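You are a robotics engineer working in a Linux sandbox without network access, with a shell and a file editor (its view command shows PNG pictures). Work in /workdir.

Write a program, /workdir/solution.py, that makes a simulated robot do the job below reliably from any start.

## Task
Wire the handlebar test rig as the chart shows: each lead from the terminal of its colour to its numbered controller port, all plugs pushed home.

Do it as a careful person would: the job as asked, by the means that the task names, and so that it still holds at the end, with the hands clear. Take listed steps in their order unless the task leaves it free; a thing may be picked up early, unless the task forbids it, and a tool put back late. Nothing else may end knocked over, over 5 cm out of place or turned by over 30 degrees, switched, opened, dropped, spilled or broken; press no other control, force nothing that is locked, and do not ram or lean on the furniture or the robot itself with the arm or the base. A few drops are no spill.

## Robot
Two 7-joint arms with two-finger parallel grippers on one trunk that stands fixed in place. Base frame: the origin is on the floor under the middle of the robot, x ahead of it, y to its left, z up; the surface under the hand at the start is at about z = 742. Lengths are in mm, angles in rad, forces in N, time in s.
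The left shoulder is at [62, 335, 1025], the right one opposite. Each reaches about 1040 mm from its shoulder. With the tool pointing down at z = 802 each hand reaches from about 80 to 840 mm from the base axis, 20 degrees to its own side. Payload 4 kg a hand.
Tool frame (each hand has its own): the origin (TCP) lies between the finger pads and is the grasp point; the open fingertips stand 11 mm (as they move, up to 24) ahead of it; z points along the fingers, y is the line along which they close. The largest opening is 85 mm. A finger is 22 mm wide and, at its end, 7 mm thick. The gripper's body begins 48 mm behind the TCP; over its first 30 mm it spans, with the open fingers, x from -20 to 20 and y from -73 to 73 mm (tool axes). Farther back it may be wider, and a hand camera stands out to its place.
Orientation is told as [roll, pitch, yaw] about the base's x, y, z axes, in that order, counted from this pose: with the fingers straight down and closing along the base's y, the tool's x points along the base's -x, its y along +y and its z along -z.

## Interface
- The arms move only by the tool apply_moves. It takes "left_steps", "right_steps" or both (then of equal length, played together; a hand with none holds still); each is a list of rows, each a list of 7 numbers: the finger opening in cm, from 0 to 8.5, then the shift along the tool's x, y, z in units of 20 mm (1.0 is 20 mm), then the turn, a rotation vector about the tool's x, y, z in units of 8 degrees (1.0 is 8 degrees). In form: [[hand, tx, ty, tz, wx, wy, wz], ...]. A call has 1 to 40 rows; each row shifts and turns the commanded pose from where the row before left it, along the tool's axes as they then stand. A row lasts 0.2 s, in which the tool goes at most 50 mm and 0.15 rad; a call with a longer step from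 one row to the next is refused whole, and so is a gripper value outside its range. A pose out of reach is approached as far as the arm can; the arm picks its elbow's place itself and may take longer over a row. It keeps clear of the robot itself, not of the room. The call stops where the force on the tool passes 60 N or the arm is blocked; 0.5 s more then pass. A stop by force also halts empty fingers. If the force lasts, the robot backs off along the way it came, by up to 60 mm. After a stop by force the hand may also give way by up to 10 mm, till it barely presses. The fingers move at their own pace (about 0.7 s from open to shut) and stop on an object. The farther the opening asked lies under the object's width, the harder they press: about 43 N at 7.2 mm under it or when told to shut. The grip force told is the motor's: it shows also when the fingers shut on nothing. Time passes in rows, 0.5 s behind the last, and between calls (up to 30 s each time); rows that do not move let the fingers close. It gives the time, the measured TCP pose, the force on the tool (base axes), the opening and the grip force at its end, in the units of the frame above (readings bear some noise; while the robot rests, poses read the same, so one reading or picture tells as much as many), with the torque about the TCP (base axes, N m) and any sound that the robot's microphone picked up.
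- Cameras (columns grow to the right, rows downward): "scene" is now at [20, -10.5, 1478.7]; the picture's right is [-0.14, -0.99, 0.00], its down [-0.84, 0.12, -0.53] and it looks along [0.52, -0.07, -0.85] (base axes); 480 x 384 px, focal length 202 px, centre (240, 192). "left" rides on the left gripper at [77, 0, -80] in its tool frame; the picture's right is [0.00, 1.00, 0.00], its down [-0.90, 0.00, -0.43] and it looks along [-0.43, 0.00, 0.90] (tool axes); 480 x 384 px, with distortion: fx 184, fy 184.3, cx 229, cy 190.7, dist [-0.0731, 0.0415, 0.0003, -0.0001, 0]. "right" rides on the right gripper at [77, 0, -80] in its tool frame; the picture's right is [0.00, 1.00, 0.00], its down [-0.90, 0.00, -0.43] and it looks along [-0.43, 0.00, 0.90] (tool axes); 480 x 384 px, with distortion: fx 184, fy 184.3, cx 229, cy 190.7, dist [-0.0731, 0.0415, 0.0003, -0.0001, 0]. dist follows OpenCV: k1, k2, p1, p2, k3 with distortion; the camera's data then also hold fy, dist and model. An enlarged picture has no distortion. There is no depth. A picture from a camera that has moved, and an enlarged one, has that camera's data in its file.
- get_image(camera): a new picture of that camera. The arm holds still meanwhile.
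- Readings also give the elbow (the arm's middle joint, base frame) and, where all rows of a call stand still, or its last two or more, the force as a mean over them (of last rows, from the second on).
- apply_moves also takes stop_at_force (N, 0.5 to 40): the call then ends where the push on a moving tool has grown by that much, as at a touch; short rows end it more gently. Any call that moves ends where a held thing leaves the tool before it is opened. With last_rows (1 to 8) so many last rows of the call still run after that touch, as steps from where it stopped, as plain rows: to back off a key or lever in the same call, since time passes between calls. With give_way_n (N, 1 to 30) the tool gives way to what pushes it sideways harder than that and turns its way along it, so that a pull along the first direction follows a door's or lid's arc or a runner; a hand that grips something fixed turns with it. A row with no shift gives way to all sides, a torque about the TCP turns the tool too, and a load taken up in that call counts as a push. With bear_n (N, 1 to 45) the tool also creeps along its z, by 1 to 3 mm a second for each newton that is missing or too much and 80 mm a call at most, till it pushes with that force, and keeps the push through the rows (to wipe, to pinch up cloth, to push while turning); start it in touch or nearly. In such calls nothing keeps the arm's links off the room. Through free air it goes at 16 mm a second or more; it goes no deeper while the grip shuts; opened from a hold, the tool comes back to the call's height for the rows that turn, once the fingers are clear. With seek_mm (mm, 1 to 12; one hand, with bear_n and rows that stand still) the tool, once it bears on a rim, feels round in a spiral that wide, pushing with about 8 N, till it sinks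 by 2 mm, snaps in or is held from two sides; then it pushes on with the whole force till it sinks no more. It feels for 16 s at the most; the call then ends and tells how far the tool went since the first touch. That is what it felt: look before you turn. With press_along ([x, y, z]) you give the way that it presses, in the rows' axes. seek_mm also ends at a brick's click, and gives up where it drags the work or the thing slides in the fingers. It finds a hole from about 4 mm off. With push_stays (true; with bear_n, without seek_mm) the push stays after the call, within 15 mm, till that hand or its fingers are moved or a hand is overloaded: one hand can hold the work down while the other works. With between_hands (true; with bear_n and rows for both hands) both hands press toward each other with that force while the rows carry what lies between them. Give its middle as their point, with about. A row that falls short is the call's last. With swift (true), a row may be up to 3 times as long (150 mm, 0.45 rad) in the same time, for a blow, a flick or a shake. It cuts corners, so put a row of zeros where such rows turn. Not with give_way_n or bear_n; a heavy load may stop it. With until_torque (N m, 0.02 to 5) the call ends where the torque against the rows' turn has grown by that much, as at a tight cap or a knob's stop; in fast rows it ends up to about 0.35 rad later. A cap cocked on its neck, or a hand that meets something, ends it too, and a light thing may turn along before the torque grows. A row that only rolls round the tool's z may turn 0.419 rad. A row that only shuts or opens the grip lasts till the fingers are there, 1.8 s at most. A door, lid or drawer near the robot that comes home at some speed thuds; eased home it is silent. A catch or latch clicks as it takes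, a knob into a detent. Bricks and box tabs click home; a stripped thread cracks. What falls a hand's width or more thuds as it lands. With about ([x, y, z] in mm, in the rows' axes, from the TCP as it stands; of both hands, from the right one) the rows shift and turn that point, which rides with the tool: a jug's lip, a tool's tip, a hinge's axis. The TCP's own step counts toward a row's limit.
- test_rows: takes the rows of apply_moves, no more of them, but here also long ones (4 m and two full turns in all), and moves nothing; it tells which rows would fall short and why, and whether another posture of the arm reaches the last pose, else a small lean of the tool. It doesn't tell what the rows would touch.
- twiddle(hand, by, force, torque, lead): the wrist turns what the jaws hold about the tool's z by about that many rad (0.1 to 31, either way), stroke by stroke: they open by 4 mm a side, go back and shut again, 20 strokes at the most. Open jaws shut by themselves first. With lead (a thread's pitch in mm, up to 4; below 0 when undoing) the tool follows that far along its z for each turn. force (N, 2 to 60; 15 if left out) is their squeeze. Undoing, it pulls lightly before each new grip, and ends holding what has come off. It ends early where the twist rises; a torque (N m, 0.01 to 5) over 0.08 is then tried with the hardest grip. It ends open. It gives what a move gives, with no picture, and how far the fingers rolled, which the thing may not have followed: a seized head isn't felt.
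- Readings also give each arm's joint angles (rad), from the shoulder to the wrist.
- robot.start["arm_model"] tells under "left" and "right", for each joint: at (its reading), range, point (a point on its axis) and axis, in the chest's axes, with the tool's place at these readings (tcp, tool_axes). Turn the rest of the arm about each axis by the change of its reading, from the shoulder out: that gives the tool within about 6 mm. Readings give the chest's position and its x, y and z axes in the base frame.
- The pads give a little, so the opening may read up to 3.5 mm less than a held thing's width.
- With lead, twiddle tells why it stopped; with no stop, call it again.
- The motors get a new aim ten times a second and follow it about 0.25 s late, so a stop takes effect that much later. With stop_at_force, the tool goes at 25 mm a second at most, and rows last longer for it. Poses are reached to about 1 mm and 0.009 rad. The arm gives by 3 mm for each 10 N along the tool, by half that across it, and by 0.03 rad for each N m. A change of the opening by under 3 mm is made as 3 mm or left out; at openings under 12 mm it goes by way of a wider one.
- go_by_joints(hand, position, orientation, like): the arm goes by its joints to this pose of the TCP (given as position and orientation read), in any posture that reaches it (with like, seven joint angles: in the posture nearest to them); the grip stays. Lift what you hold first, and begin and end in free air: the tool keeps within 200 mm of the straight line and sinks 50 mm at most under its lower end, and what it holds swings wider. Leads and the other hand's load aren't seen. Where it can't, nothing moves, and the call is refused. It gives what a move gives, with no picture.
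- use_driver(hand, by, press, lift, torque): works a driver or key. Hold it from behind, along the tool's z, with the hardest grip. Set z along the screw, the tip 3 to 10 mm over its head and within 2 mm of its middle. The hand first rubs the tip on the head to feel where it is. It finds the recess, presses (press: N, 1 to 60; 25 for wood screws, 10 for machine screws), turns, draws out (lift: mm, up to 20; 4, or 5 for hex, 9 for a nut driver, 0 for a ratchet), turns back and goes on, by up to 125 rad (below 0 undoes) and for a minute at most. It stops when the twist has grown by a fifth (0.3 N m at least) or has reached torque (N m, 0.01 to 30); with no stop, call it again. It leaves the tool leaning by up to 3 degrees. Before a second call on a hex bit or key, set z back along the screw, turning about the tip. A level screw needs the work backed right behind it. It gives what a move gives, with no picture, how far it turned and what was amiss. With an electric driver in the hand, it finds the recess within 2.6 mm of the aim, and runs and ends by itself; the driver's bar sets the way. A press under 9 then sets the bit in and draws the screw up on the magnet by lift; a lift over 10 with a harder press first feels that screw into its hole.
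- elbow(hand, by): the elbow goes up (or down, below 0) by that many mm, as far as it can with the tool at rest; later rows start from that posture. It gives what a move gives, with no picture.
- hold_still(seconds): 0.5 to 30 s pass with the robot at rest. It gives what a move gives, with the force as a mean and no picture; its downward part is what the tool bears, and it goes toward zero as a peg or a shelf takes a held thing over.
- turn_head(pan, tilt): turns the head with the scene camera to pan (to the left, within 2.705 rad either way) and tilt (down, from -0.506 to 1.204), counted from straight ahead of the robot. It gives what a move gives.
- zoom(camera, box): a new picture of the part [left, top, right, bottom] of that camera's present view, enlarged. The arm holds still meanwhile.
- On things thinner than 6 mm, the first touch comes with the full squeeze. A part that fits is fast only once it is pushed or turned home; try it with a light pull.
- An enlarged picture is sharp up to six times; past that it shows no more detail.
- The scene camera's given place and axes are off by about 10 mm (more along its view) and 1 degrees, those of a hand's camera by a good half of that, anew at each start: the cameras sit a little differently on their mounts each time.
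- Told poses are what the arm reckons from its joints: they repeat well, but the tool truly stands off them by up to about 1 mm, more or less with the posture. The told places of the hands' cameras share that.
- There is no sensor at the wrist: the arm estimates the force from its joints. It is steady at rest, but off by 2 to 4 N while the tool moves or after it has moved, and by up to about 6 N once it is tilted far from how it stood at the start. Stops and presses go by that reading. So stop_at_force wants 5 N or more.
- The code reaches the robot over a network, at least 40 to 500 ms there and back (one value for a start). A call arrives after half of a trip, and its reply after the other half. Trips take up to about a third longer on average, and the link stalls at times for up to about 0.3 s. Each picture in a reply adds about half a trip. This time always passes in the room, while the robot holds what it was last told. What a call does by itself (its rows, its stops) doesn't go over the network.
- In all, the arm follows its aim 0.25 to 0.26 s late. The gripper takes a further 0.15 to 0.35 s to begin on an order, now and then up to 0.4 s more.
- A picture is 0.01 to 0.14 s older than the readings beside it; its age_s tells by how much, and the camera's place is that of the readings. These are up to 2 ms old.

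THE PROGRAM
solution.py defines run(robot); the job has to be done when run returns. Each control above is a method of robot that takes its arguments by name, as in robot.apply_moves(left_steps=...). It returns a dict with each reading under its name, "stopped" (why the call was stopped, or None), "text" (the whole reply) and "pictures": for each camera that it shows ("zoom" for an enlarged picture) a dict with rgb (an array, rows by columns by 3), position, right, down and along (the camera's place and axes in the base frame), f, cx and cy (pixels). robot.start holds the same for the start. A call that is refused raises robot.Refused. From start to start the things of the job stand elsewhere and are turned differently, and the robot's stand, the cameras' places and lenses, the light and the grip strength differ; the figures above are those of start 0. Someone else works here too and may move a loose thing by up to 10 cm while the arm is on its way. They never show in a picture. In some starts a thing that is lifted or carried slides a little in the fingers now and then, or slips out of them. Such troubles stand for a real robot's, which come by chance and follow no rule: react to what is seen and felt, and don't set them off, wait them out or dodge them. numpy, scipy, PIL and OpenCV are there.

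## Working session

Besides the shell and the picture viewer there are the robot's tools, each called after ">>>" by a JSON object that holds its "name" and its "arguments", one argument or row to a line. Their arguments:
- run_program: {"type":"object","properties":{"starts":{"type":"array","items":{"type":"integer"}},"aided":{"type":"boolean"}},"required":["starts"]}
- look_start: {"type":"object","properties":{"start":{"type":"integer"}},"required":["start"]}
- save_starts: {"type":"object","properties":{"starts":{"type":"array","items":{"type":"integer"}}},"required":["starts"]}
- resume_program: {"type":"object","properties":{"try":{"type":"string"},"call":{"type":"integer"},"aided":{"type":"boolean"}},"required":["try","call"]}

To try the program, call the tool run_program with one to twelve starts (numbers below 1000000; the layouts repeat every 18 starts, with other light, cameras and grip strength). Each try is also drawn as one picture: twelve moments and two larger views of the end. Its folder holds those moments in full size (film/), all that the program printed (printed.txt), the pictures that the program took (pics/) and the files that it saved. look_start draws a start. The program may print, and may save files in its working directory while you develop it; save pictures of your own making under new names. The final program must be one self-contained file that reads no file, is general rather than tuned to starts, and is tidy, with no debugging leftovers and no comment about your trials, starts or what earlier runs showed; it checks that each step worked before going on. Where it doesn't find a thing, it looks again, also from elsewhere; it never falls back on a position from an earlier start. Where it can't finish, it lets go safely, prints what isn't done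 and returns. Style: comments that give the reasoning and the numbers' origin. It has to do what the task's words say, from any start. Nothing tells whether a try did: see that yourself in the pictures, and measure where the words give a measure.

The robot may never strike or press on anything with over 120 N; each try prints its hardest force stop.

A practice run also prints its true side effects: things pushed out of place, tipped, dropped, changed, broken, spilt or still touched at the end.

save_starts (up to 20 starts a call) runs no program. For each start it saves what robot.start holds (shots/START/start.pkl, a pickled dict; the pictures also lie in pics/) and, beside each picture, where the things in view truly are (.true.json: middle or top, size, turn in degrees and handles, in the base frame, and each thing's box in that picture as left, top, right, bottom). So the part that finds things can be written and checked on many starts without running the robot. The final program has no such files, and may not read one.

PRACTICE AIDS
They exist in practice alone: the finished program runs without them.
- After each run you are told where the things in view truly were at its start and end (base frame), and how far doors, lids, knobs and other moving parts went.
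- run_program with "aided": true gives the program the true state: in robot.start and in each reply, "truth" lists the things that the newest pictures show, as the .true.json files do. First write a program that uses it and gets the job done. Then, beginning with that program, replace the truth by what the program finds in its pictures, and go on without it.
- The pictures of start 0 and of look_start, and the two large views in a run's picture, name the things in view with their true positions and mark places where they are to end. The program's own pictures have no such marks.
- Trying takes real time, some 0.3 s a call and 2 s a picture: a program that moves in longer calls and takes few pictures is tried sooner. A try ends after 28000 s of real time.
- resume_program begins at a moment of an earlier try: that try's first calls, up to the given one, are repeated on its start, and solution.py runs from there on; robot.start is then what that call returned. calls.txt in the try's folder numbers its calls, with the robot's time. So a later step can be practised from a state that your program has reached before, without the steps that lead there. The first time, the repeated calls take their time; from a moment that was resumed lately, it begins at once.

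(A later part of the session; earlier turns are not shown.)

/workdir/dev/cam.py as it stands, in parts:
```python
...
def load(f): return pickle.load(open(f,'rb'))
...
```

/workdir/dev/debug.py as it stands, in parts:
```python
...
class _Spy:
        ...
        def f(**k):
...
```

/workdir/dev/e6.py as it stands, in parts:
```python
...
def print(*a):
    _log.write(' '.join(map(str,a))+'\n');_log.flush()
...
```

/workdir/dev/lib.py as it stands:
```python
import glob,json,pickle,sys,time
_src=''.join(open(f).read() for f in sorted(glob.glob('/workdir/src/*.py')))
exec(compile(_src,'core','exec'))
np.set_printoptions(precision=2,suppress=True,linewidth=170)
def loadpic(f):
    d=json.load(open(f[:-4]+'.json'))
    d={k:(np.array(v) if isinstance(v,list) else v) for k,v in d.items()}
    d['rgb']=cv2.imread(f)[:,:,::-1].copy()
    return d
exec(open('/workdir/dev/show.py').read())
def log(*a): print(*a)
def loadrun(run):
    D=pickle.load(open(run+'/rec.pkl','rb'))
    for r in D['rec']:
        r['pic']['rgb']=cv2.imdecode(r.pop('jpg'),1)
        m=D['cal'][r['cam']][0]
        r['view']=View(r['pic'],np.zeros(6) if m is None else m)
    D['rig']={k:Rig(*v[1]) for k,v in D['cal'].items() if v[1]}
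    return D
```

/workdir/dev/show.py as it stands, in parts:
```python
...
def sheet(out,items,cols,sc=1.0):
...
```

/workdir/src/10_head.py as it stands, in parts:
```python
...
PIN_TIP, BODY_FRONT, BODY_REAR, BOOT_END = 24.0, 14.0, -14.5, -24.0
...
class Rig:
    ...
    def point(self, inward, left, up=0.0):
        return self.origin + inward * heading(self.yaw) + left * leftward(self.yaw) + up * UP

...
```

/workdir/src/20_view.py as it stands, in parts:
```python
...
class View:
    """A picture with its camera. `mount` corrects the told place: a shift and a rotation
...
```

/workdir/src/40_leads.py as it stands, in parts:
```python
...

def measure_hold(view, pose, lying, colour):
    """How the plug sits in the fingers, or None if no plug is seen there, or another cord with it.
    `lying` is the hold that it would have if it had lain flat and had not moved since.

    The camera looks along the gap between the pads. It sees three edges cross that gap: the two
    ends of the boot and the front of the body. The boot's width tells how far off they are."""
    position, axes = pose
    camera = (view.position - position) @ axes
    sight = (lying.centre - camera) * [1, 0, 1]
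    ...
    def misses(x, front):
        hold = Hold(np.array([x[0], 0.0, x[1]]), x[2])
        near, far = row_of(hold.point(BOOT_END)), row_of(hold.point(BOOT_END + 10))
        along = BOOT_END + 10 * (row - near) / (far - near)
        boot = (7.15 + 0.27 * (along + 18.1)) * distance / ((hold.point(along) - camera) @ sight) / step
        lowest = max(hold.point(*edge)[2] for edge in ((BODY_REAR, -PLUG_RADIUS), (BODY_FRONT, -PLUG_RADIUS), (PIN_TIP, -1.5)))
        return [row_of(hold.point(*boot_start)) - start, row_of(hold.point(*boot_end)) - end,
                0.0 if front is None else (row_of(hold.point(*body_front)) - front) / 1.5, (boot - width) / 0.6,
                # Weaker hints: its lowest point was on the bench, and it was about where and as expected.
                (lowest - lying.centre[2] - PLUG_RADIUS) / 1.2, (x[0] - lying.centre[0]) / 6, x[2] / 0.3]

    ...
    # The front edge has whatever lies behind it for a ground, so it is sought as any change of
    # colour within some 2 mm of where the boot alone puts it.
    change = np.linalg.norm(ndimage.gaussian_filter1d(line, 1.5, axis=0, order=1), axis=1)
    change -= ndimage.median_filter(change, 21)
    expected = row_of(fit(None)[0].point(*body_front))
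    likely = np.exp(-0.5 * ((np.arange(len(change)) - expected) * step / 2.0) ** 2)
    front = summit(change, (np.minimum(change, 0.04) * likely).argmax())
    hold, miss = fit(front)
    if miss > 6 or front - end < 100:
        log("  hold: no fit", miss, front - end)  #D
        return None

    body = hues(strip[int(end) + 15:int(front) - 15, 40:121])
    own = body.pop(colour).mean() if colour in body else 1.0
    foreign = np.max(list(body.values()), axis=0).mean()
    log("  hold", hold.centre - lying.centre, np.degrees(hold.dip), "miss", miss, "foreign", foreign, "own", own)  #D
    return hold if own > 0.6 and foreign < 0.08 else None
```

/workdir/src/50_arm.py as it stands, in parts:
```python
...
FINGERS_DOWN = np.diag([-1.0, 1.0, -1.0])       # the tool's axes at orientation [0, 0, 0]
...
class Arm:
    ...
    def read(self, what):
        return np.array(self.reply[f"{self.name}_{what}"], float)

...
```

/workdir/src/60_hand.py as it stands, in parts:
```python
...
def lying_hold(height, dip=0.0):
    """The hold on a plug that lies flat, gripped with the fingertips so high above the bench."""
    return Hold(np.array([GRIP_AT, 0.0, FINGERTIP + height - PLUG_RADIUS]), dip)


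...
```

```bash
cd /workdir && sed -n '/^\[88\]/,/^\[102\]/p' runs/038_start155/log.txt | grep -v "seat \|loose" | cut -c1-160; sed -n '/^\[264\]/,/^\[283\]/p' runs/038_start155/log.txt | grep -v "seat \|loose"| cut -c1-160;  sed -n '/^\[354\]/,/^\[374\]/p' runs/038_start155/log.txt | grep -v "seat \|loose"| cut -c1-160; echo; sed -n '/^\[116\]/,/^\[185\]/p' runs/038_start43/log.txt | grep "hold\|grip"| cut -c1-160; echo; sed -n '/^\[141\]/,/^\[160\]/p' runs/038_start163/log.txt | grep -v "seat \|loose"| cut -c1-200; cat dev/ov2.py
```

```text
[88] === connect green 4 right 0.00
[88]   out []
[90] take right [-101.52  173.06] -2.98 1.00
[95]   grip 1.90 12.1
[96]   hold [-2.18  0.   -1.16] -21.71 miss 1.23 foreign 0.00 own 0.88
[101]   hold [-2.24  0.   -1.03] -22.36 miss 1.84 foreign 0.00 own 0.87
[101] TROUBLE green the plug sits badly in the fingers
[113] === connect green 4 right 0.00
[113]   out []
[115] take right [-110.02  -51.74] -13.02 1.00
[120]   grip 1.60 12.1
[121]   hold [1.33 0.   0.72] -1.28 miss 0.82 foreign 0.00 own 0.99
[126]   hold [1.33 0.   0.11] -1.27 miss 1.10 foreign 0.00 own 0.99
[128]   push 5 2.20 6.60 None [-2.3  0.7] [0. 0.] [0. 0. 0.]
[129]   push 10 4.14 13.90 None [-3.   2.8] [-0.32 -0.21] [ 0.11 -0.17  0.  ]
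[130]   push 15 8.18 15.10 snap [-1.9  4.1] [-0.64 -0.4 ] [-0.06 -0.5  -0.04]
[131]   push 20 9.40 21.71 None [-5.4  6.9] [-0.91 -0.9 ] [ 0.23 -0.72 -0.27]
[138] === connect green green left 0.00
[138]   out []
[140] take left [-94.8  244.06] 46.21 1.00
[145]   grip 2.61 12.1
[146]   hold [-0.56  0.    1.59] -0.89 miss 3.22 foreign 0.00 own 1.00
[151]   hold [-0.08  0.    0.63] -1.20 miss 0.13 foreign 0.00 own 1.00
[153]   push 5 2.20 6.49 None [2.3 0.8] [0. 0.] [0. 0. 0.]
[154]   push 10 3.39 12.98 None [4.8 2.3] [-1.01 -0.05] [-0.11 -0.29 -0.14]
[155]   push 15 4.76 19.27 None [6.7 4.3] [-2.14  0.12] [-0.4  -0.86  0.12]
[156]   push 20 6.27 26.86 None [10.1  7.1] [-3.2   0.18] [-0.63 -1.27 -0.2 ]
[156]   lever 215.24 [ 423.9  305.  1235.1] [-26.9  10.1   7.1]
[157]   lever 197.97 [ 435.1  325.  1216.1] [-26.9  10.4   6.3]
[158]   push 25 6.49 31.86 None [8.8 6.5] [-4.05  0.86] [-0.91 -1.9  -0.34]
[158]   lever 197.42 [ 435.1  325.9 1215.1] [-31.9   8.8   6.5]
[159]   push 30 12.01 32.95 snap [10.9  4.9] [-5.07  1.93] [-1.19 -2.48 -0.08]
[160]   push 35 12.01 34.96 None [9.5 2.9] [-6.16  3.56] [-1.18 -2.48  0.29]
[167] === connect white white left 0.00
[167]   spot [-230.  -10.  -36.]
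[167]   out [array([-125.  ,   50.66,  458.  ])]
[169] take left [-95.98  51.1 ] -32.60 1.00
[174]   grip 2.61 12.1
[175]   hold [-4.2   0.    2.08] -22.63 miss 1.49 foreign 0.00 own 1.00
[188]   hold [1.14 0.   0.93] -1.62 miss 0.93 foreign 0.00 own 1.00
[190]   push 5 2.93 3.69 None [ 2.9 -0.1] [0. 0.] [0. 0. 0.]
[191]   push 10 4.72 10.47 None [5.7 2.9] [-1.27  0.43] [-0.    0.01 -0.43]
[192]   push 15 6.32 15.07 None [6.1 3. ] [-2.48  1.07] [-0.4  -0.27 -0.68]
[193]   push 20 10.28 17.46 snap [8.2 3.8] [-3.96  1.43] [-0.34 -0.83 -0.26]
[194]   push 25 11.22 24.86 None [9.5 5.9] [-5.25  1.98] [-0.51 -1.22 -0.29]
[201] === connect white 3 right 0.00
[201]   out []
[203] take right [-201.76   51.26] -44.18 1.00
[203]   brush [10.51  6.52] 0.60
[211]   high 13.60
[211] TROUBLE white the fingers came down on something
[217] === connect white 3 right 0.00
[217]   out []
[219] take right [-194.98   54.11] -66.98 1.00
[219]   brush [4.35 5.11] 0.60
[227]   high 8.60
[227] TROUBLE white the fingers came down on something
[233] === tow white left 0.00 [-243.13  200.85  -36.  ] [-31.06 115.91   0.  ]
[238]   cord 1.91 2.9
[247] === connect white 3 left 0.00
[247]   out []
[249] take left [-236.15  168.83] -78.81 0.96
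[249]   brush [ 3.56 12.94] 1.61
[257]   high 14.71
[257] TROUBLE white the fingers came down on something
[264] === connect white 3 left 0.00
[264]   out []
[266] take left [-244.61  148.24] -87.40 1.00
[266]   brush [ 0.27 -5.99] 1.61
[276]   grip 6.01 12.3
[277]   hold [-1.7   0.    1.66] -1.03 miss 0.31 foreign 0.00 own 1.00
[282]   hold [  6.47   0.   -18.11] -46.10 miss 1.11 foreign 0.00 own 1.00
[282] TROUBLE white the plug sits badly in the fingers
[298] === search blue [-154.26   10.12  -36.  ] 104 2
[298] === connect blue blue right 0.00
[298]   spot [-160.  190.  -36.]
[298]   out [array([-125.  ,   18.94,  458.  ])]
[300] take right [-165.47   18.24] -29.61 0.52
[300]   brush [ -7.41 -13.04] 0.60
[310]   grip 5.30 12.1
[311]   hold [-0.59  0.    0.17] -0.99 miss 1.08 foreign 0.00 own 1.00
[311]   back out
[325]   hold [ 0.2   0.   -0.04] -0.69 miss 0.24 foreign 0.00 own 0.99
[327]   push 5 1.52 6.60 None [0.3 2.7] [0. 0.] [0. 0. 0.]
[328]   push 10 3.37 12.50 None [-0.5  3.7] [-0.2  -0.07] [ 0.11 -0.23  0.18]
[329]   push 15 4.50 19.70 None [-0.9  5.2] [-0.22 -0.13] [ 0.23 -0.57  0.12]
[330]   push 20 9.26 19.80 snap [0.  5.7] [-0.3  -0.08] [ 0.23 -1.09 -0.1 ]
[331]   push 25 9.28 28.10 None [-1.5  8.2] [-0.57  0.24] [ 0.17 -1.21 -0.03]
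[338] === connect blue 2 left 0.00
[338]   out []
[340] take left [-161.59  132.02] 112.60 1.00
[340]   brush [-19.61   8.08] 1.61
[348]   high 17.11
[348] TROUBLE blue the fingers came down on something
[354] === connect blue 2 left 0.00
[354]   out []
[356] take left [-158.98  121.19] 102.21 1.00
[356]   brush [  6.1  -14.03] 1.61
[366]   grip 6.21 12.1
[367]   hold [-4.73  0.   -5.23] -11.40 miss 1.51 foreign 0.00 own 1.00
[367]   back out
[373]   hold [ -4.46   0.   -11.49] -40.43 miss 5.95 foreign 0.00 own 0.87
[373] TROUBLE blue the plug sits badly in the fingers
[385] === tow blue right 0.00 [-140.25   38.84  -36.  ] [-35.36  35.36   0.  ]
[390]   cord 0.80 2.0
[398] === connect blue 2 left 0.00
[398]   out []
[400] take left [-93.9   98.06] 19.58 1.00
[405]   grip 2.51 12.3
[406]   hold [ 8.6   0.   -9.85] 9.76 miss 3.40 foreign 0.00 own 1.00
[411]   hold [-1.85  0.    1.28] -0.09 miss 0.65 foreign 0.00 own 1.00
[413]   push 5 3.90 3.99 None [2.2 2.9] [0. 0.] [0. 0. 0.]
[414]   push 10 5.47 9.48 None [4.2 2.9] [-1.02  0.7 ] [-0.11 -0.08 -0.15]
[415]   push 15 6.50 15.97 None [7.3 2.8] [-1.91  1.75] [-0.4  -0.51 -0.41]
[416]   push 20 7.53 23.25 None [10.9  4. ] [-3.13  2.71] [-0.62 -1.1  -0.38]
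[416]   lever 202.87 [ 419.1  197.1 1200.1] [-23.3  10.9   4. ]
[417]   lever 183.05 [ 434.9  217.1 1180. ] [-23.6  11.3   3.6]
[418]   push 25 8.27 29.84 None [13.7  3.8] [-4.33  3.87] [-1.02 -1.64 -0.41]
[418]   lever 183.63 [ 434.9  215.  1179.2] [-29.9  13.7   3.8]
[419]   push 30 12.11 31.64 snap [13.   2.2] [-5.46  5.01] [-1.53 -2.07 -0.44]
[420]   push 35 12.17 33.15 None [11.3  1.6] [-6.41  6.64] [-1.7  -2.39 -0.07]
[427] === connect red 1 right 0.00
[427]   spot [-230.  350.  -36.]
[427]   out [array([-125.  , -282.44,  458.  ])]
[429] take right [-103.85 -281.93] 0.60 1.00
[434]   grip 1.90 12.1
[435]   hold [1.27 0.   0.63] -0.75 miss 0.35 foreign 0.00 own 0.99
[448]   hold [1.15 0.   0.07] -0.91 miss 0.59 foreign 0.00 own 0.98
[450]   push 5 2.24 6.80 None [-1.6  1.8] [0. 0.] [0. 0. 0.]
[451]   push 10 4.54 12.80 None [-4.1  2.9] [-0.13 -0.19] [ 0.11  0.22 -0.17]
[452]   push 15 9.22 12.70 snap [-4.5  2.3] [-0.52 -0.63] [ 0.29 -0.41  0.01]
[453]   push 20 9.52 20.61 None [-6.2  5.6] [-0.78 -0.9 ] [ 0.29 -0.53 -0.04]
[460] === connect red red left 0.00
[460]   out []
[462] take left [-203.67  312.33] 88.60 1.00
[467]   grip 2.61 12.1
[468]   hold [-3.83  0.    3.04] -3.25 miss 0.40 foreign 0.00 own 1.00
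[473]   hold [-1.45  0.    0.84] -1.35 miss 1.51 foreign 0.00 own 1.00
[475]   push 5 2.91 3.59 None [1.7 1.7] [0. 0.] [0. 0. 0.]
[476]   push 10 5.32 9.18 None [3.8 1.7] [-1.24  0.59] [ 0.11 -0.02 -0.26]
[477]   push 15 9.26 11.28 snap [5.5 2.1] [-2.5  1.2] [-0.17 -0.27 -0.23]
[478]   push 20 10.46 19.66 None [8.  3.7] [-3.73  1.93] [-0.68 -0.7  -0.31]
[485] === tow white left 3.14 [-214.45  237.81  -36.  ] [20.71 77.27  0.  ]
[490]   cord 2.91 2.9
[498] === connect white 3 right 0.00
[498]   out []
[500] take right [-116.72   92.93] -62.57 0.78
[500]   brush [ 3.84 12.13] 0.90
[510]   grip 1.80 12.1
[511]   hold [  4.44   0.   -16.34] -44.64 miss 1.02 foreign 0.01 own 1.00
[511]   back out
[517]   hold [0.29 0.   0.63] 3.43 miss 0.61 foreign 0.00 own 1.00
[519]   push 5 2.61 1.30 None [-0.3 -0.7] [0. 0.] [0. 0. 0.]
[520]   push 10 4.71 7.10 None [-1.3  1.4] [0.07 0.73] [ 0.11 -0.23 -0.04]
[521]   push 15 5.83 12.90 None [-2.7  2.8] [0.13 1.19] [ 0.23 -0.74 -0.2 ]
[522]   push 20 10.21 14.90 snap [-1.9  0.8] [-0.26  1.94] [ 0.35 -1.19  0.1 ]
[523]   push 25 10.43 24.20 None [-2.6  2.9] [-0.4   2.84] [ 0.46 -1.13 -0.12]
[264] === connect white 3 left 0.00
[264]   out []
[266] take left [-244.61  148.24] -87.40 1.00
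[266]   brush [ 0.27 -5.99] 1.61
[276]   grip 6.01 12.3
[277]   hold [-1.7   0.    1.66] -1.03 miss 0.31 foreign 0.00 own 1.00
[282]   hold [  6.47   0.   -18.11] -46.10 miss 1.11 foreign 0.00 own 1.00
[282] TROUBLE white the plug sits badly in the fingers
[298] === search blue [-154.26   10.12  -36.  ] 104 2
[298] === connect blue blue right 0.00
[298]   spot [-160.  190.  -36.]
[298]   out [array([-125.  ,   18.94,  458.  ])]
[300] take right [-165.47   18.24] -29.61 0.52
[300]   brush [ -7.41 -13.04] 0.60
[310]   grip 5.30 12.1
[311]   hold [-0.59  0.    0.17] -0.99 miss 1.08 foreign 0.00 own 1.00
[311]   back out
[325]   hold [ 0.2   0.   -0.04] -0.69 miss 0.24 foreign 0.00 own 0.99
[327]   push 5 1.52 6.60 None [0.3 2.7] [0. 0.] [0. 0. 0.]
[328]   push 10 3.37 12.50 None [-0.5  3.7] [-0.2  -0.07] [ 0.11 -0.23  0.18]
[329]   push 15 4.50 19.70 None [-0.9  5.2] [-0.22 -0.13] [ 0.23 -0.57  0.12]
[330]   push 20 9.26 19.80 snap [0.  5.7] [-0.3  -0.08] [ 0.23 -1.09 -0.1 ]
[331]   push 25 9.28 28.10 None [-1.5  8.2] [-0.57  0.24] [ 0.17 -1.21 -0.03]
[338] === connect blue 2 left 0.00
[338]   out []
[340] take left [-161.59  132.02] 112.60 1.00
[340]   brush [-19.61   8.08] 1.61
[348]   high 17.11
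[348] TROUBLE blue the fingers came down on something
[354] === connect blue 2 left 0.00
[354]   out []
[356] take left [-158.98  121.19] 102.21 1.00
[356]   brush [  6.1  -14.03] 1.61
[366]   grip 6.21 12.1
[367]   hold [-4.73  0.   -5.23] -11.40 miss 1.51 foreign 0.00 own 1.00
[367]   back out
[373]   hold [ -4.46   0.   -11.49] -40.43 miss 5.95 foreign 0.00 own 0.87
[373] TROUBLE blue the plug sits badly in the fingers
[385] === tow blue right 0.00 [-140.25   38.84  -36.  ] [-35.36  35.36   0.  ]
[390]   cord 0.80 2.0
[398] === connect blue 2 left 0.00
[398]   out []
[400] take left [-93.9   98.06] 19.58 1.00
[405]   grip 2.51 12.3
[406]   hold [ 8.6   0.   -9.85] 9.76 miss 3.40 foreign 0.00 own 1.00
[411]   hold [-1.85  0.    1.28] -0.09 miss 0.65 foreign 0.00 own 1.00
[413]   push 5 3.90 3.99 None [2.2 2.9] [0. 0.] [0. 0. 0.]
[414]   push 10 5.47 9.48 None [4.2 2.9] [-1.02  0.7 ] [-0.11 -0.08 -0.15]
[415]   push 15 6.50 15.97 None [7.3 2.8] [-1.91  1.75] [-0.4  -0.51 -0.41]
[416]   push 20 7.53 23.25 None [10.9  4. ] [-3.13  2.71] [-0.62 -1.1  -0.38]
[416]   lever 202.87 [ 419.1  197.1 1200.1] [-23.3  10.9   4. ]
[417]   lever 183.05 [ 434.9  217.1 1180. ] [-23.6  11.3   3.6]
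[418]   push 25 8.27 29.84 None [13.7  3.8] [-4.33  3.87] [-1.02 -1.64 -0.41]
[418]   lever 183.63 [ 434.9  215.  1179.2] [-29.9  13.7   3.8]
[419]   push 30 12.11 31.64 snap [13.   2.2] [-5.46  5.01] [-1.53 -2.07 -0.44]
[420]   push 35 12.17 33.15 None [11.3  1.6] [-6.41  6.64] [-1.7  -2.39 -0.07]
[427] === connect red 1 right 0.00
[427]   spot [-230.  350.  -36.]
[427]   out [array([-125.  , -282.44,  458.  ])]
[429] take right [-103.85 -281.93] 0.60 1.00
[434]   grip 1.90 12.1
[435]   hold [1.27 0.   0.63] -0.75 miss 0.35 foreign 0.00 own 0.99
[448]   hold [1.15 0.   0.07] -0.91 miss 0.59 foreign 0.00 own 0.98
[450]   push 5 2.24 6.80 None [-1.6  1.8] [0. 0.] [0. 0. 0.]
[451]   push 10 4.54 12.80 None [-4.1  2.9] [-0.13 -0.19] [ 0.11  0.22 -0.17]
[452]   push 15 9.22 12.70 snap [-4.5  2.3] [-0.52 -0.63] [ 0.29 -0.41  0.01]
[453]   push 20 9.52 20.61 None [-6.2  5.6] [-0.78 -0.9 ] [ 0.29 -0.53 -0.04]
[460] === connect red red left 0.00
[460]   out []
[462] take left [-203.67  312.33] 88.60 1.00
[467]   grip 2.61 12.1
[468]   hold [-3.83  0.    3.04] -3.25 miss 0.40 foreign 0.00 own 1.00
[473]   hold [-1.45  0.    0.84] -1.35 miss 1.51 foreign 0.00 own 1.00
[475]   push 5 2.91 3.59 None [1.7 1.7] [0. 0.] [0. 0. 0.]
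[476]   push 10 5.32 9.18 None [3.8 1.7] [-1.24  0.59] [ 0.11 -0.02 -0.26]
[477]   push 15 9.26 11.28 snap [5.5 2.1] [-2.5  1.2] [-0.17 -0.27 -0.23]
[478]   push 20 10.46 19.66 None [8.  3.7] [-3.73  1.93] [-0.68 -0.7  -0.31]
[485] === tow white left 3.14 [-214.45  237.81  -36.  ] [20.71 77.27  0.  ]
[490]   cord 2.91 2.9
[498] === connect white 3 right 0.00
[498]   out []
[500] take right [-116.72   92.93] -62.57 0.78
[500]   brush [ 3.84 12.13] 0.90
[510]   grip 1.80 12.1
[511]   hold [  4.44   0.   -16.34] -44.64 miss 1.02 foreign 0.01 own 1.00
[511]   back out
[517]   hold [0.29 0.   0.63] 3.43 miss 0.61 foreign 0.00 own 1.00
[519]   push 5 2.61 1.30 None [-0.3 -0.7] [0. 0.] [0. 0. 0.]
[520]   push 10 4.71 7.10 None [-1.3  1.4] [0.07 0.73] [ 0.11 -0.23 -0.04]
[521]   push 15 5.83 12.90 None [-2.7  2.8] [0.13 1.19] [ 0.23 -0.74 -0.2 ]
[522]   push 20 10.21 14.90 snap [-1.9  0.8] [-0.26  1.94] [ 0.35 -1.19  0.1 ]
[523]   push 25 10.43 24.20 None [-2.6  2.9] [-0.4   2.84] [ 0.46 -1.13 -0.12]
[354] === connect blue 2 left 0.00
[354]   out []
[356] take left [-158.98  121.19] 102.21 1.00
[356]   brush [  6.1  -14.03] 1.61
[366]   grip 6.21 12.1
[367]   hold [-4.73  0.   -5.23] -11.40 miss 1.51 foreign 0.00 own 1.00
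[367]   back out
[373]   hold [ -4.46   0.   -11.49] -40.43 miss 5.95 foreign 0.00 own 0.87
[373] TROUBLE blue the plug sits badly in the fingers
[385] === tow blue right 0.00 [-140.25   38.84  -36.  ] [-35.36  35.36   0.  ]
[390]   cord 0.80 2.0
[398] === connect blue 2 left 0.00
[398]   out []
[400] take left [-93.9   98.06] 19.58 1.00
[405]   grip 2.51 12.3
[406]   hold [ 8.6   0.   -9.85] 9.76 miss 3.40 foreign 0.00 own 1.00
[411]   hold [-1.85  0.    1.28] -0.09 miss 0.65 foreign 0.00 own 1.00
[413]   push 5 3.90 3.99 None [2.2 2.9] [0. 0.] [0. 0. 0.]
[414]   push 10 5.47 9.48 None [4.2 2.9] [-1.02  0.7 ] [-0.11 -0.08 -0.15]
[415]   push 15 6.50 15.97 None [7.3 2.8] [-1.91  1.75] [-0.4  -0.51 -0.41]
[416]   push 20 7.53 23.25 None [10.9  4. ] [-3.13  2.71] [-0.62 -1.1  -0.38]
[416]   lever 202.87 [ 419.1  197.1 1200.1] [-23.3  10.9   4. ]
[417]   lever 183.05 [ 434.9  217.1 1180. ] [-23.6  11.3   3.6]
[418]   push 25 8.27 29.84 None [13.7  3.8] [-4.33  3.87] [-1.02 -1.64 -0.41]
[418]   lever 183.63 [ 434.9  215.  1179.2] [-29.9  13.7   3.8]
[419]   push 30 12.11 31.64 snap [13.   2.2] [-5.46  5.01] [-1.53 -2.07 -0.44]
[420]   push 35 12.17 33.15 None [11.3  1.6] [-6.41  6.64] [-1.7  -2.39 -0.07]
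[427] === connect red 1 right 0.00
[427]   spot [-230.  350.  -36.]
[427]   out [array([-125.  , -282.44,  458.  ])]
[429] take right [-103.85 -281.93] 0.60 1.00
[434]   grip 1.90 12.1
[435]   hold [1.27 0.   0.63] -0.75 miss 0.35 foreign 0.00 own 0.99
[448]   hold [1.15 0.   0.07] -0.91 miss 0.59 foreign 0.00 own 0.98
[450]   push 5 2.24 6.80 None [-1.6  1.8] [0. 0.] [0. 0. 0.]
[451]   push 10 4.54 12.80 None [-4.1  2.9] [-0.13 -0.19] [ 0.11  0.22 -0.17]
[452]   push 15 9.22 12.70 snap [-4.5  2.3] [-0.52 -0.63] [ 0.29 -0.41  0.01]
[453]   push 20 9.52 20.61 None [-6.2  5.6] [-0.78 -0.9 ] [ 0.29 -0.53 -0.04]
[460] === connect red red left 0.00
[460]   out []
[462] take left [-203.67  312.33] 88.60 1.00
[467]   grip 2.61 12.1
[468]   hold [-3.83  0.    3.04] -3.25 miss 0.40 foreign 0.00 own 1.00
[473]   hold [-1.45  0.    0.84] -1.35 miss 1.51 foreign 0.00 own 1.00
[475]   push 5 2.91 3.59 None [1.7 1.7] [0. 0.] [0. 0. 0.]
[476]   push 10 5.32 9.18 None [3.8 1.7] [-1.24  0.59] [ 0.11 -0.02 -0.26]
[477]   push 15 9.26 11.28 snap [5.5 2.1] [-2.5  1.2] [-0.17 -0.27 -0.23]
[478]   push 20 10.46 19.66 None [8.  3.7] [-3.73  1.93] [-0.68 -0.7  -0.31]
[485] === tow white left 3.14 [-214.45  237.81  -36.  ] [20.71 77.27  0.  ]
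[490]   cord 2.91 2.9
[498] === connect white 3 right 0.00
[498]   out []
[500] take right [-116.72   92.93] -62.57 0.78
[500]   brush [ 3.84 12.13] 0.90
[510]   grip 1.80 12.1
[511]   hold [  4.44   0.   -16.34] -44.64 miss 1.02 foreign 0.01 own 1.00
[511]   back out
[517]   hold [0.29 0.   0.63] 3.43 miss 0.61 foreign 0.00 own 1.00
[519]   push 5 2.61 1.30 None [-0.3 -0.7] [0. 0.] [0. 0. 0.]
[520]   push 10 4.71 7.10 None [-1.3  1.4] [0.07 0.73] [ 0.11 -0.23 -0.04]
[521]   push 15 5.83 12.90 None [-2.7  2.8] [0.13 1.19] [ 0.23 -0.74 -0.2 ]
[522]   push 20 10.21 14.90 snap [-1.9  0.8] [-0.26  1.94] [ 0.35 -1.19  0.1 ]
[523]   push 25 10.43 24.20 None [-2.6  2.9] [-0.4   2.84] [ 0.46 -1.13 -0.12]

[123]   grip 1.34 12.0
[124]   hold: no fit 6.10 226.31
[137]   grip 1.14 12.0
[138]   hold: no fit 6.04 225.70
[164]   grip 1.24 12.0
[165]   hold: no fit 6.84 226.09
[178]   grip 1.24 12.0
[179]   hold [ 8.61  0.   -9.02] 6.81 miss 5.74 foreign 0.00 own 1.00
[184]   hold [-0.83  0.    0.1 ] -0.99 miss 1.56 foreign 0.00 own 1.00
[204]   grip 1.14 12.0
[205]   hold [-2.46  0.    3.25] -2.28 miss 0.11 foreign 0.00 own 1.00
[218]   hold [-0.89  0.    1.15] -0.86 miss 0.28 foreign 0.00 own 1.00
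[238]   grip 1.17 12.0
[239]   hold [-3.78  0.    3.47] -3.30 miss 0.14 foreign 0.00 own 1.00
[244]   hold [-2.5   0.    1.44] -1.57 miss 0.82 foreign 0.00 own 1.00
[264]   grip 1.34 12.0
[265]   hold [-0.42  0.    1.88] -1.19 miss 0.19 foreign 0.00 own 1.00
[271]   hold [0.84 0.   0.64] -0.57 miss 0.20 foreign 0.00 own 1.00
[290]   grip 1.07 12.0
[291]   hold [-0.21  0.    1.43] -0.79 miss 0.12 foreign 0.00 own 1.00
[296]   hold [-0.43  0.    1.9 ] -1.62 miss 0.42 foreign 0.00 own 1.00
[325]   grip 1.14 12.0
[326]   hold [-1.07  0.    1.85] -1.01 miss 0.19 foreign 0.00 own 1.00
[340]   hold [0.17 0.   0.97] -0.78 miss 0.15 foreign 0.00 own 1.00
[360]   grip 0.77 12.0
[361]   hold [-0.02  0.    1.59] -0.65 miss 1.40 foreign 0.00 own 1.00
[366]   hold [-0.2   0.    0.32] -1.66 miss 1.80 foreign 0.00 own 1.00

[141] === connect green 4 right 0.00
[141]   spot [-250.  280.  -36.]
[141]   out [array([-125.  ,  237.17,  458.  ])]
[142] SHORT pproached as far as the arm can: row 14 (row 14: joint 4 at its end (1 is at the shoulder); short by 7.0 mm and 0.0 rad)
[143] take right [-164.82  238.  ] 12.18 1.00
[143]   brush [ -5.63 -16.56] 0.03
[153]   grip 5.13 12.1
[154]   hold [1.46 0.   0.11] -1.44 miss 0.82 foreign 0.00 own 1.00
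[154]   back out
[155]   stopped stopped in row 2 (right hand): the force on the tool changed by as much as was asked; the commanded pose now lies on the row's line, as far along as the tool got [-176.94  234.66  -12.
[156] TROUBLE green the hand was stopped on its way
[159] SHORT approached as far as the arm can: row 4 (row 4: joint 4 at its end (1 is at the shoulder); short by 38.0 mm and 0.0 rad)
[162] === tow green left 0.00 [-228.93  225.01  -36.  ] [-31.06 115.91   0.  ]
[167]   cord 0.65 3.1
[175] === connect blue 2 left 0.00
[175]   spot [-250. -260.  -36.]
[175]   out [array([-125.  ,  173.06,  458.  ])]
[177] take left [-92.33 173.17] -26.98 1.00
[182]   grip 1.45 12.1
[183]   hold [0.12 0.   0.65] -0.05 miss 0.87 foreign 0.00 own 1.00
[196]   hold [0.36 0.   0.66] -0.97 miss 0.20 foreign 0.00 own 1.00
[198]   push 5 2.35 1.90 None [2.  0.8] [0. 0.] [0. 0. 0.]
[199]   push 10 5.11 6.79 None [5.4 2.1] [0.34 0.54] [-0.    0.05 -0.15]
[200]   push 15 8.51 9.39 None [6.4 4.3] [0.54 0.8 ] [-0.23 -0.3   0.27]
[201]   push 20 10.69 14.99 snap [6.4 4.7] [0.55 1.39] [-0.34 -0.94  0.18]
[202]   push 25 10.74 24.89 None [10.   6.8] [0.58 1.94] [-0.46 -1.06  0.26]
[206] SHORT approached as far as the arm can: row 4 (row 4: joint 4 at its end (1 is at the shoulder); short by 25.0 mm and 0.0 rad)
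[209] === connect blue blue right 0.00
[209]   out []
[211] take right [-230.59 -207.34] -89.19 1.00
[211]   brush [0. 0.] 0.03
[221]   grip 3.33 12.1
[222]   hold [0.66 0.   1.44] 0.00 miss 0.87 foreign 0.00 own 1.00
[222]   back out
[228]   hold [ 1.17  0.   -0.6 ] 1.03 miss 0.82 foreign 0.00 own 1.00
[230]   push 5 2.41 4.20 None [-1.1  3.2] [0. 0.] [0. 0. 0.]
[231]   push 10 4.93 7.90 None [-2.2  5.4] [0.71 0.75] [ 0.11 -0.4   0.23]
[232]   push 15 6.37 15.21 None [-3.5  6.9] [0.92 1.  ] [ 0.29 -0.74 -0.05]
[233]   push 20 10.63 16.61 snap [-4.3  7.8] [1.17 0.94] [ 0.29 -0.97 -0.21]
[234]   push 25 10.68 25.01 None [-5.9  9.9] [1.35 0.89] [ 0.52 -1.31  0.13]
[241] === connect green green left 0.00
[241]   spot [-250. -110.  -36.]
[241]   out [array([-125.  ,  313.22,  458.  ])]
[243] take left [-202.07  312.91] -16.60 1.00
[248]   grip 1.55 12.1
[249]   hold [1.4  0.   0.81] -0.50 miss 0.87 foreign 0.00 own 1.00
[262]   hold [ 1.8   0.   -0.61] -2.46 miss 0.65 foreign 0.00 own 1.00
[264]   push 5 3.56 3.10 None [2.1 1.8] [0. 0.] [0. 0. 0.]
[265]   push 10 5.09 10.80 None [2.2 3.3] [0.05 0.31] [ 0.   -0.06 -0.15]
[266]   push 15 6.67 19.09 None [4.3 4.9] [0.13 0.24] [-0.23 -0.63 -0.07]
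[267]   push 20 11.00 18.39 snap [4.4 4.3] [0.16 0.37] [-0.34 -1.26  0.25]
[268]   push 25 10.97 28.19 None [5.9 6.2] [0.33 0.98] [-0.34 -1.2   0.21]
[275] === connect green 4 right 0.00
[275]   out []
[277] take right [-230.51  -69.53] -72.60 1.00
[282]   grip 0.83 12.1
[283]   hold [-0.66  0.    1.77] -0.63 miss 2.15 foreign 0.00 own 1.00
[288]   hold [ 0.53  0.   -0.08] -0.37 miss 0.74 foreign 0.00 own 1.00
[290]   push 5 2.99 4.40 None [-1.3  1.5] [0. 0.] [0. 0. 0.]
[291]   push 10 4.95 10.01 None [-3.4  3.5] [ 0.14 -0.24] [ 0.29 -0.21 -0.17]
[292]   push 15 8.69 11.41 snap [-3.7  5.6] [ 0.13 -0.46] [ 0.4  -0.53 -0.28]
[293]   push 20 9.95 19.31 None [-5.8  8.1] [ 0.02 -0.42] [ 0.69 -0.45  0.12]
[300] === connect red 1 right 20.00
[300]   spot [-250.  280.  -36.]
[300]   out [array([-125.  , -247.54,  458.  ])]
[302] take right [-170.84 -246.73] -6.21 1.00
[307]   grip 0.93 12.1
[308]   hold [0.32 0.   1.37] -0.58 miss 0.40 foreign 0.00 own 1.00
[321]   hold [1.02 0.   0.45] 0.08 miss 0.87 foreign 0.00 own 1.00
[323]   push 5 2.08 3.90 None [ 1.  -0.2] [0. 0.] [0. 0. 0.]
[324]   push 10 4.22 9.10 None [0.2 1. ] [0.18 0.4 ] [ 0.18 -0.07 -0.14]
[325]   push 15 5.23 15.71 None [-2.9  3.5] [0.22 0.41] [ 0.18 -0.72 -0.05]
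[326]   push 20 10.23 16.41 snap [-3.9  4.9] [0.51 0.62] [ 0.36 -0.96 -0.13]
[327]   push 25 10.33 24.61 None [-7.2  7.3] [0.4  0.93] [ 0.53 -1.21 -0.21]
[334] === connect red red left 0.00
[334]   out []
[336] take left [-224.33  258.5 ] 86.21 1.00
[341]   grip 1.55 12.1
[342]   hold [-1.18  0.    2.48] -1.52 miss 0.40 foreign 0.00 own 1.00
[347]   hold [-0.41  0.    0.02] -3.01 miss 0.15 foreign 0.00 own 1.00
[349]   push 5 3.22 4.30 None [-0.4  1.2] [0. 0.] [0. 0. 0.]
[350]   push 10 5.22 9.30 None [0.4 2. ] [0.23 0.79] [ 0.23 -0.2  -0.05]
[351]   push 15 6.88 16.10 None [0.6 3.8] [0.39 1.4 ] [-0.06 -0.68  0.1 ]
[352]   push 20 10.92 16.60 snap [1.8 2.9] [0.49 2.11] [ 0.06 -1.27  0.06]
[353]   push 25 10.92 26.90 None [2.1 2.6] [0.4  3.18] [-0.06 -1.18  0.02]
# overviews at given call numbers: ov2.py START:n,n ...   (run prefix in $R)
exec(open('dev/lib.py').read())
import os
def ortho(views,rig,ahead=(-400,30),across=(-460,470),step=1.0,z=6):
    grid=plane_grid(rig.point(0,0,z-42),-heading(rig.yaw),(-ahead[1],-ahead[0]),-leftward(rig.yaw),(-across[1],-across[0]),step)
    out=np.zeros(grid.shape,np.float32)
    for v in views:
        im,sh=v.sample(grid); out[sh]=im[sh]
    return out
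items=[]
for a in sys.argv[1:]:
    s,ns=a.split(':'); D=loadrun('runs/%s_start%s'%(os.environ['R'],s)); rig=D['rig']['scene']
    ov=[r for r in D['rec'] if 'overview' in r['who'] and 'bench_views' in r['who']]
    pairs=list(zip(ov[::2],ov[1::2]))
    if ns=='all': sel=pairs
    elif '-' in ns: sel=[p for p in pairs if int(ns.split('-')[0])<=p[1]['n']<=int(ns.split('-')[1])]
    else: sel=[min(pairs,key=lambda p:abs(p[1]['n']-int(n))) for n in ns.split(',')]
    for x,y in sel: items.append(('%s %d'%(s,y['n']),ortho([x['view'],y['view']],rig)))
cols=int(os.environ.get('C',3))
sheet('v/a.png',items,cols,1700/cols/931)
```

```bash
cd /workdir && cat dev/show.py | head -30; cat > dev/hp.py <<'E'
# in-hand pictures: hp.py RUN:n,n ...
exec(open('dev/lib.py').read())
items=[]
for a in sys.argv[1:]:
    run,ns=a.split(':'); D=loadrun('runs/'+run.replace('_','_start'))
    for n in ns.split(','):
        r=min(D['rec'],key=lambda r:abs(r['n']-int(n)))
        items.append(('%s %d'%(run,r['n']),r['pic']['rgb'].astype(np.float32)))
sheet('v/a.png',items,min(4,len(items)),0.85)
E
python3 dev/hp.py 038_43:124,165,179,184 038_155:96,175,406,511
```

```text
import cv2,numpy as np
def sheet(out,items,cols,sc=1.0):
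    ims=[]
    for n,im in items:
        im=np.clip(im,0,255).astype(np.uint8)
        if im.ndim==2: im=np.dstack([im]*3)
        im=cv2.resize(np.ascontiguousarray(im[:,:,::-1]),None,fx=sc,fy=sc,interpolation=cv2.INTER_CUBIC if sc>1 else cv2.INTER_AREA)
        cv2.putText(im,str(n),(3,13),0,0.45,(255,0,255),1); ims.append(im)
    H=max(i.shape[0] for i in ims);W=max(i.shape[1] for i in ims)
    ims=[np.pad(i,((0,H-i.shape[0]+1),(0,W-i.shape[1]+1),(0,0))) for i in ims]
    while len(ims)%cols: ims.append(np.zeros_like(ims[0]))
    cv2.imwrite(out,np.vstack([np.hstack(ims[i:i+cols]) for i in range(0,len(ims),cols)]))
```

View /workdir/v/a.png

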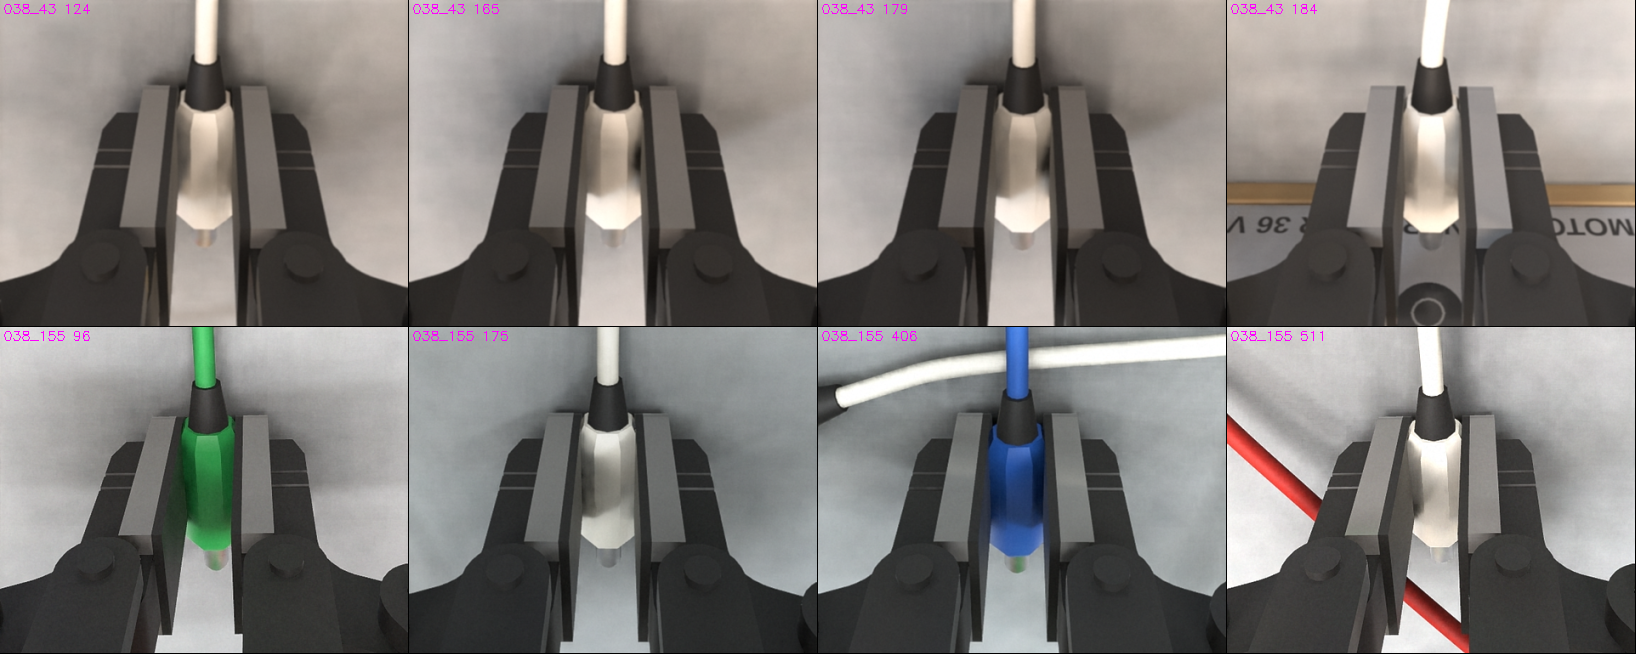

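```bash
cd /workdir && ls dev/*.py | tr '\n' ' '; python3 - <<'E'
exec(open('dev/lib.py').read())
D=loadrun('runs/038_start155')
for r in D['rec']:
    if r['n'] in (96,101,282,373):
        print(r['n'],r['who'][:5],r['state'][r['cam']+'_position'],[(t['name'],t['centre'],t['tilt'],t['yaw'],t['foot_top_z']) for t in r['truth'] if 'plug' in t['name']][:2])
E
```

```text
dev/ba1.py dev/base.py dev/cam.py dev/cn.py dev/debug.py dev/e1.py dev/e2.py dev/e3.py dev/e4.py dev/e5.py dev/e6.py dev/ed.py dev/hist.py dev/hp.py dev/kin.py dev/lg.py dev/lg2.py dev/lib.py dev/mkres.py dev/mont.py dev/ov.py dev/ov2.py dev/phi.py dev/raw.py dev/res.py dev/show.py dev/t1.py dev/t10.py dev/t11.py dev/t12.py dev/t13.py dev/t14.py dev/t15.py dev/t16.py dev/t17.py dev/t18.py dev/t2.py dev/t3.py dev/t4.py dev/t5.py dev/t6.py dev/t7.py dev/t8.py dev/t9.py dev/x1.py dev/x_post.py dev/x_push.py dev/x_resume.py 96 ['look_at', 'look_in_hand', 'see_hold', 'take', 'connect'] [530.7, 113.0, 766.6] [('white lead plug', [540.0, -11.0, 748.0], 90, -124.0, [742.0, 754.0]), ('white lead plug', [500.0, -71.0, 748.0], 90, -124.0, [742.0, 754.0])]
101 ['look_at', 'look_in_hand', 'see_hold', 'seat', 'connect'] [584.8, -94.5, 801.8] [('white lead plug', [540.0, -11.0, 748.0], 90, -124.0, [742.0, 754.0]), ('white lead plug', [500.0, -71.0, 748.0], 90, -124.0, [742.0, 754.0])]
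282 ['look_at', 'look_in_hand', 'see_hold', 'seat', 'connect'] [585.2, -62.8, 806.7] [('white lead plug', [622.0, 279.0, 784.0], 90, -89.0, [778.0, 790.0]), ('white lead plug', [589.0, -62.0, 785.0], 88, -90.0, [777.0, 793.0])]
373 ['look_at', 'look_in_hand', 'see_hold', 'seat', 'connect'] [585.3, -28.5, 807.2] [('white lead plug', [622.0, 279.0, 784.0], 91, -89.0, [777.0, 790.0]), ('white lead plug', [551.0, -21.0, 749.0], 85, -143.0, [741.0, 757.0])]
```

```bash
cd /workdir && cat > dev/holds.py <<'E'
# collects all in-hand pictures with truth into dev/holds.pkl
exec(open('dev/lib.py').read())
import re
out=[]
for run in sorted(sum((glob.glob('runs/%s_start*'%r) for r in sys.argv[1:]),[])):
    D=loadrun(run); L=open(run+'/log.txt').read().split('\n')
    ev=[(int(m[1]),m[2]) for l in L if (m:=re.match(r'\[(\d+)\] (.*)',l))]
    for r in D['rec']:
        if 'see_hold' not in r['who'] or not r['truth']: continue
        cam=r['cam']; s=r['state']; p=np.array(s[cam+'_position']); a=Rotation.from_euler('xyz',s[cam+'_orientation']).as_matrix()@FINGERS_DOWN
        col=[t.split()[2] if t.split()[1] in('connect','relay') else None for n,t in ev if n<=r['n'] and t.startswith('===')][-1]
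        g=[t for n,t in ev if n<=r['n'] and (t.startswith('  grip') or t.startswith('INSPECT'))][-1]
        if col is None or g.startswith('INSPECT'): continue
        T=[t for t in r['truth'] if t['name']==col+' lead plug' and np.linalg.norm(np.array(t['centre'])-(p+18*a[:,2]))<25]
        out.append(dict(run=run[5:],n=r['n'],who=r['who'][3],view=r['view'],pose=(p,a),col=col,h=float(g.split()[1]),T=T[0] if T else None,rig=D['rig'][cam]))
for o in out: o['pic']=o['view'].picture; o['mount']=None
import copyreg
pickle.dump([dict(o,view=dict(vars(o['view'])),rig=(o['rig'].origin,o['rig'].yaw),pic=None) for o in out],open('dev/holds.pkl','wb'))
print(len(out))
E
python3 dev/holds.py 021 023 033 038
cat > dev/h2.py <<'E'
exec(open('dev/lib.py').read())
log=lambda *a:None
H=pickle.load(open('dev/holds.pkl','rb'))
res=[]
for o in H:
    v=View.__new__(View); vars(v).update(o['view']); o['v']=v
    h=measure_hold(v,o['pose'],lying_hold(o['h']),o['col']); o['hold']=h
    T=o['T']; p,a=o['pose']
    if T is None: continue
    c=(np.array(T['centre'])-p)@a
    # true dip: tilt 90 = level
    o['true']=(c,T['tilt'])
    if h is None: res.append((o,None)); continue
    tip=p+a@h.point(PIN_TIP); f=a@h.forward
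    res.append((o,(h.centre[0]-c[0],h.centre[2]-c[2],np.degrees(np.arcsin(f[2]))),))
for who in ('take','seat','depth_in'):
    R=[(o,e) for o,e in res if o['who']==who]
    E=np.array([(e[0],e[1],abs(e[2])-abs(o['true'][1]-90)) for o,e in R if e])
    print(who,len(R),'none',sum(e is None for o,e in R),'med',np.median(E,0),'p95',np.percentile(np.abs(E),95,axis=0),'gross',(np.abs(E[:,2])>6).sum())
    if who!='depth_in' and len(sys.argv)>1:
      for o,e in R:
        if e is None or abs(abs(e[2])-abs(o['true'][1]-90))>6: print('  ',o['run'],o['n'],o['col'],e and np.round(e,1),o['true'][1])
E
python3 dev/h2.py v | cut -c1-150
```

```text
1013
take 504 none 6 med [-1.12  1.24  1.02] p95 [4.95 5.2  6.82] gross 28
   021_start118 209 green [ 5.1 -6.3 -6.2] 90
   021_start140 323 red [  7.   -5.8 -20.4] 88
   021_start142 45 yellow [  7.2  -1.4 -16.5] 90
   021_start142 318 red [-2.9  0.7 12.5] 90
   021_start41 216 green None 90
   021_start41 235 green [ -5.4  19.6 -17.1] 90
   021_start41 284 green [ 7.9 -9.1 -8.9] 90
   023_start142 326 red [-2.1  1.7 13.4] 90
   023_start146 136 white [  9.2 -10.7 -11.7] 85
   023_start147 74 yellow [ 10.4 -11.  -10.6] 88
   023_start148 154 blue [-0.  -3.1 12.2] 90
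   023_start148 216 green [ 0.  -2.9 12.5] 90
   023_start149 219 green None 90
   023_start149 238 green [ -4.2  18.8 -19.9] 90
   033_start140 189 white [  9.9 -11.4  -9.2] 89
   033_start140 221 blue [ 10.7 -10.8  -9. ] 90
   033_start149 218 green [ -7.3  28.1 -26.4] 90
   033_start152 319 red [ 6.9 -6.7 -7.1] 90
   033_start155 46 yellow None 90
   033_start155 60 yellow [10.2 -9.  -9.7] 90
   033_start41 217 green [-2.8 10.3 -8.1] 90
   038_start152 184 blue [  8.9 -10.2  -8.6] 90
   038_start155 71 yellow [-3.9  0.7 23.8] 90
   038_start155 96 green [-2.8  0.1 21.6] 90
   038_start155 175 white [-5.1  3.6 22.6] 90
   038_start155 406 blue [ 8.4 -6.8 -9.9] 87
   038_start155 511 white [  3.  -14.9  44.5] 84
   038_start165 75 yellow [  8.9 -10.2  -9.7] 88
   038_start165 169 blue [ 9.4 -9.8 -7.7] 90
   038_start165 202 blue [10.7 -9.5 -8.8] 90
   038_start43 124 white None 90
   038_start43 138 white None 90
   038_start43 165 white None 90
   038_start43 179 white [ 8.2 -8.  -6.8] 90
seat 489 none 0 med [-0.54  0.79  0.55] p95 [1.8  1.99 1.63] gross 3
   038_start155 101 green [-3.   0.1 22.4] 90
   038_start155 282 white [  5.3 -15.8  45.9] 88
   038_start155 373 blue [ 1.2 -5.5 40.7] 101
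depth_in 9 none 0 med [-0.99  0.75  0.91] p95 [1.82 2.16 5.47] gross 1
```

```bash
cd /workdir && cat > dev/h3.py <<'E'
# strips with the edges found: h3.py run:n ...
exec(open('dev/lib.py').read())
import inspect
src=open('src/40_leads.py').read(); src=src[src.index('def measure_hold'):]
src=src.replace("    if miss > 6 or","    DBG.update(locals())\n    if miss > 6 or")
DBG={}; exec(src); log=lambda *a:None
H={(o['run'].replace('start',''),o['n']):o for o in pickle.load(open('dev/holds.pkl','rb'))}
items=[]
for a in sys.argv[1:]:
    run,ns=a.split(':')
    for n in ns.split(','):
        o=H[run,int(n)]; v=View.__new__(View); vars(v).update(o['view'])
        measure_hold(v,o['pose'],lying_hold(o['h']),o['col']); d=DBG
        im=np.ascontiguousarray(255*(d['strip']/255)**0.6)
        for r in (d['start'],d['end'],d['front']): im[int(r),:25]=(255,0,255)
        r=d['row']; im[r,int(80-d['width']/2):int(80+d['width']/2)]=(255,255,0)
        items.append((n,im)); print(run,n,round(d['width'],1),np.round([d['start'],d['end'],d['front'],d['expected']]),np.round(np.degrees(d['hold'].dip)))
sheet('v/a.png',items,len(items),min(1.0,1700/162/len(items)))
E
python3 dev/h3.py 038_155:101,282,373,126,511,175,406 038_43:124,184 033_149:218
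```

```text
038_155 101 42.1 [ 86. 189. 471. 492.] -22.0
038_155 282 39.0 [ 98. 197. 540. 501.] -46.0
038_155 373 37.6 [154. 257. 567. 550.] -40.0
038_155 126 78.7 [ 82. 187. 427. 439.] -1.0
038_155 511 44.2 [105. 204. 540. 507.] -45.0
038_155 175 44.8 [ 88. 188. 461. 494.] -23.0
038_155 406 94.3 [113. 213. 435. 409.] 10.0
038_43 124 93.4 [108. 205. 431. 393.] 7.0
038_43 184 79.8 [117. 213. 438. 431.] -1.0
033_149 218 72.2 [101. 164. 287. 295.] 26.0
```

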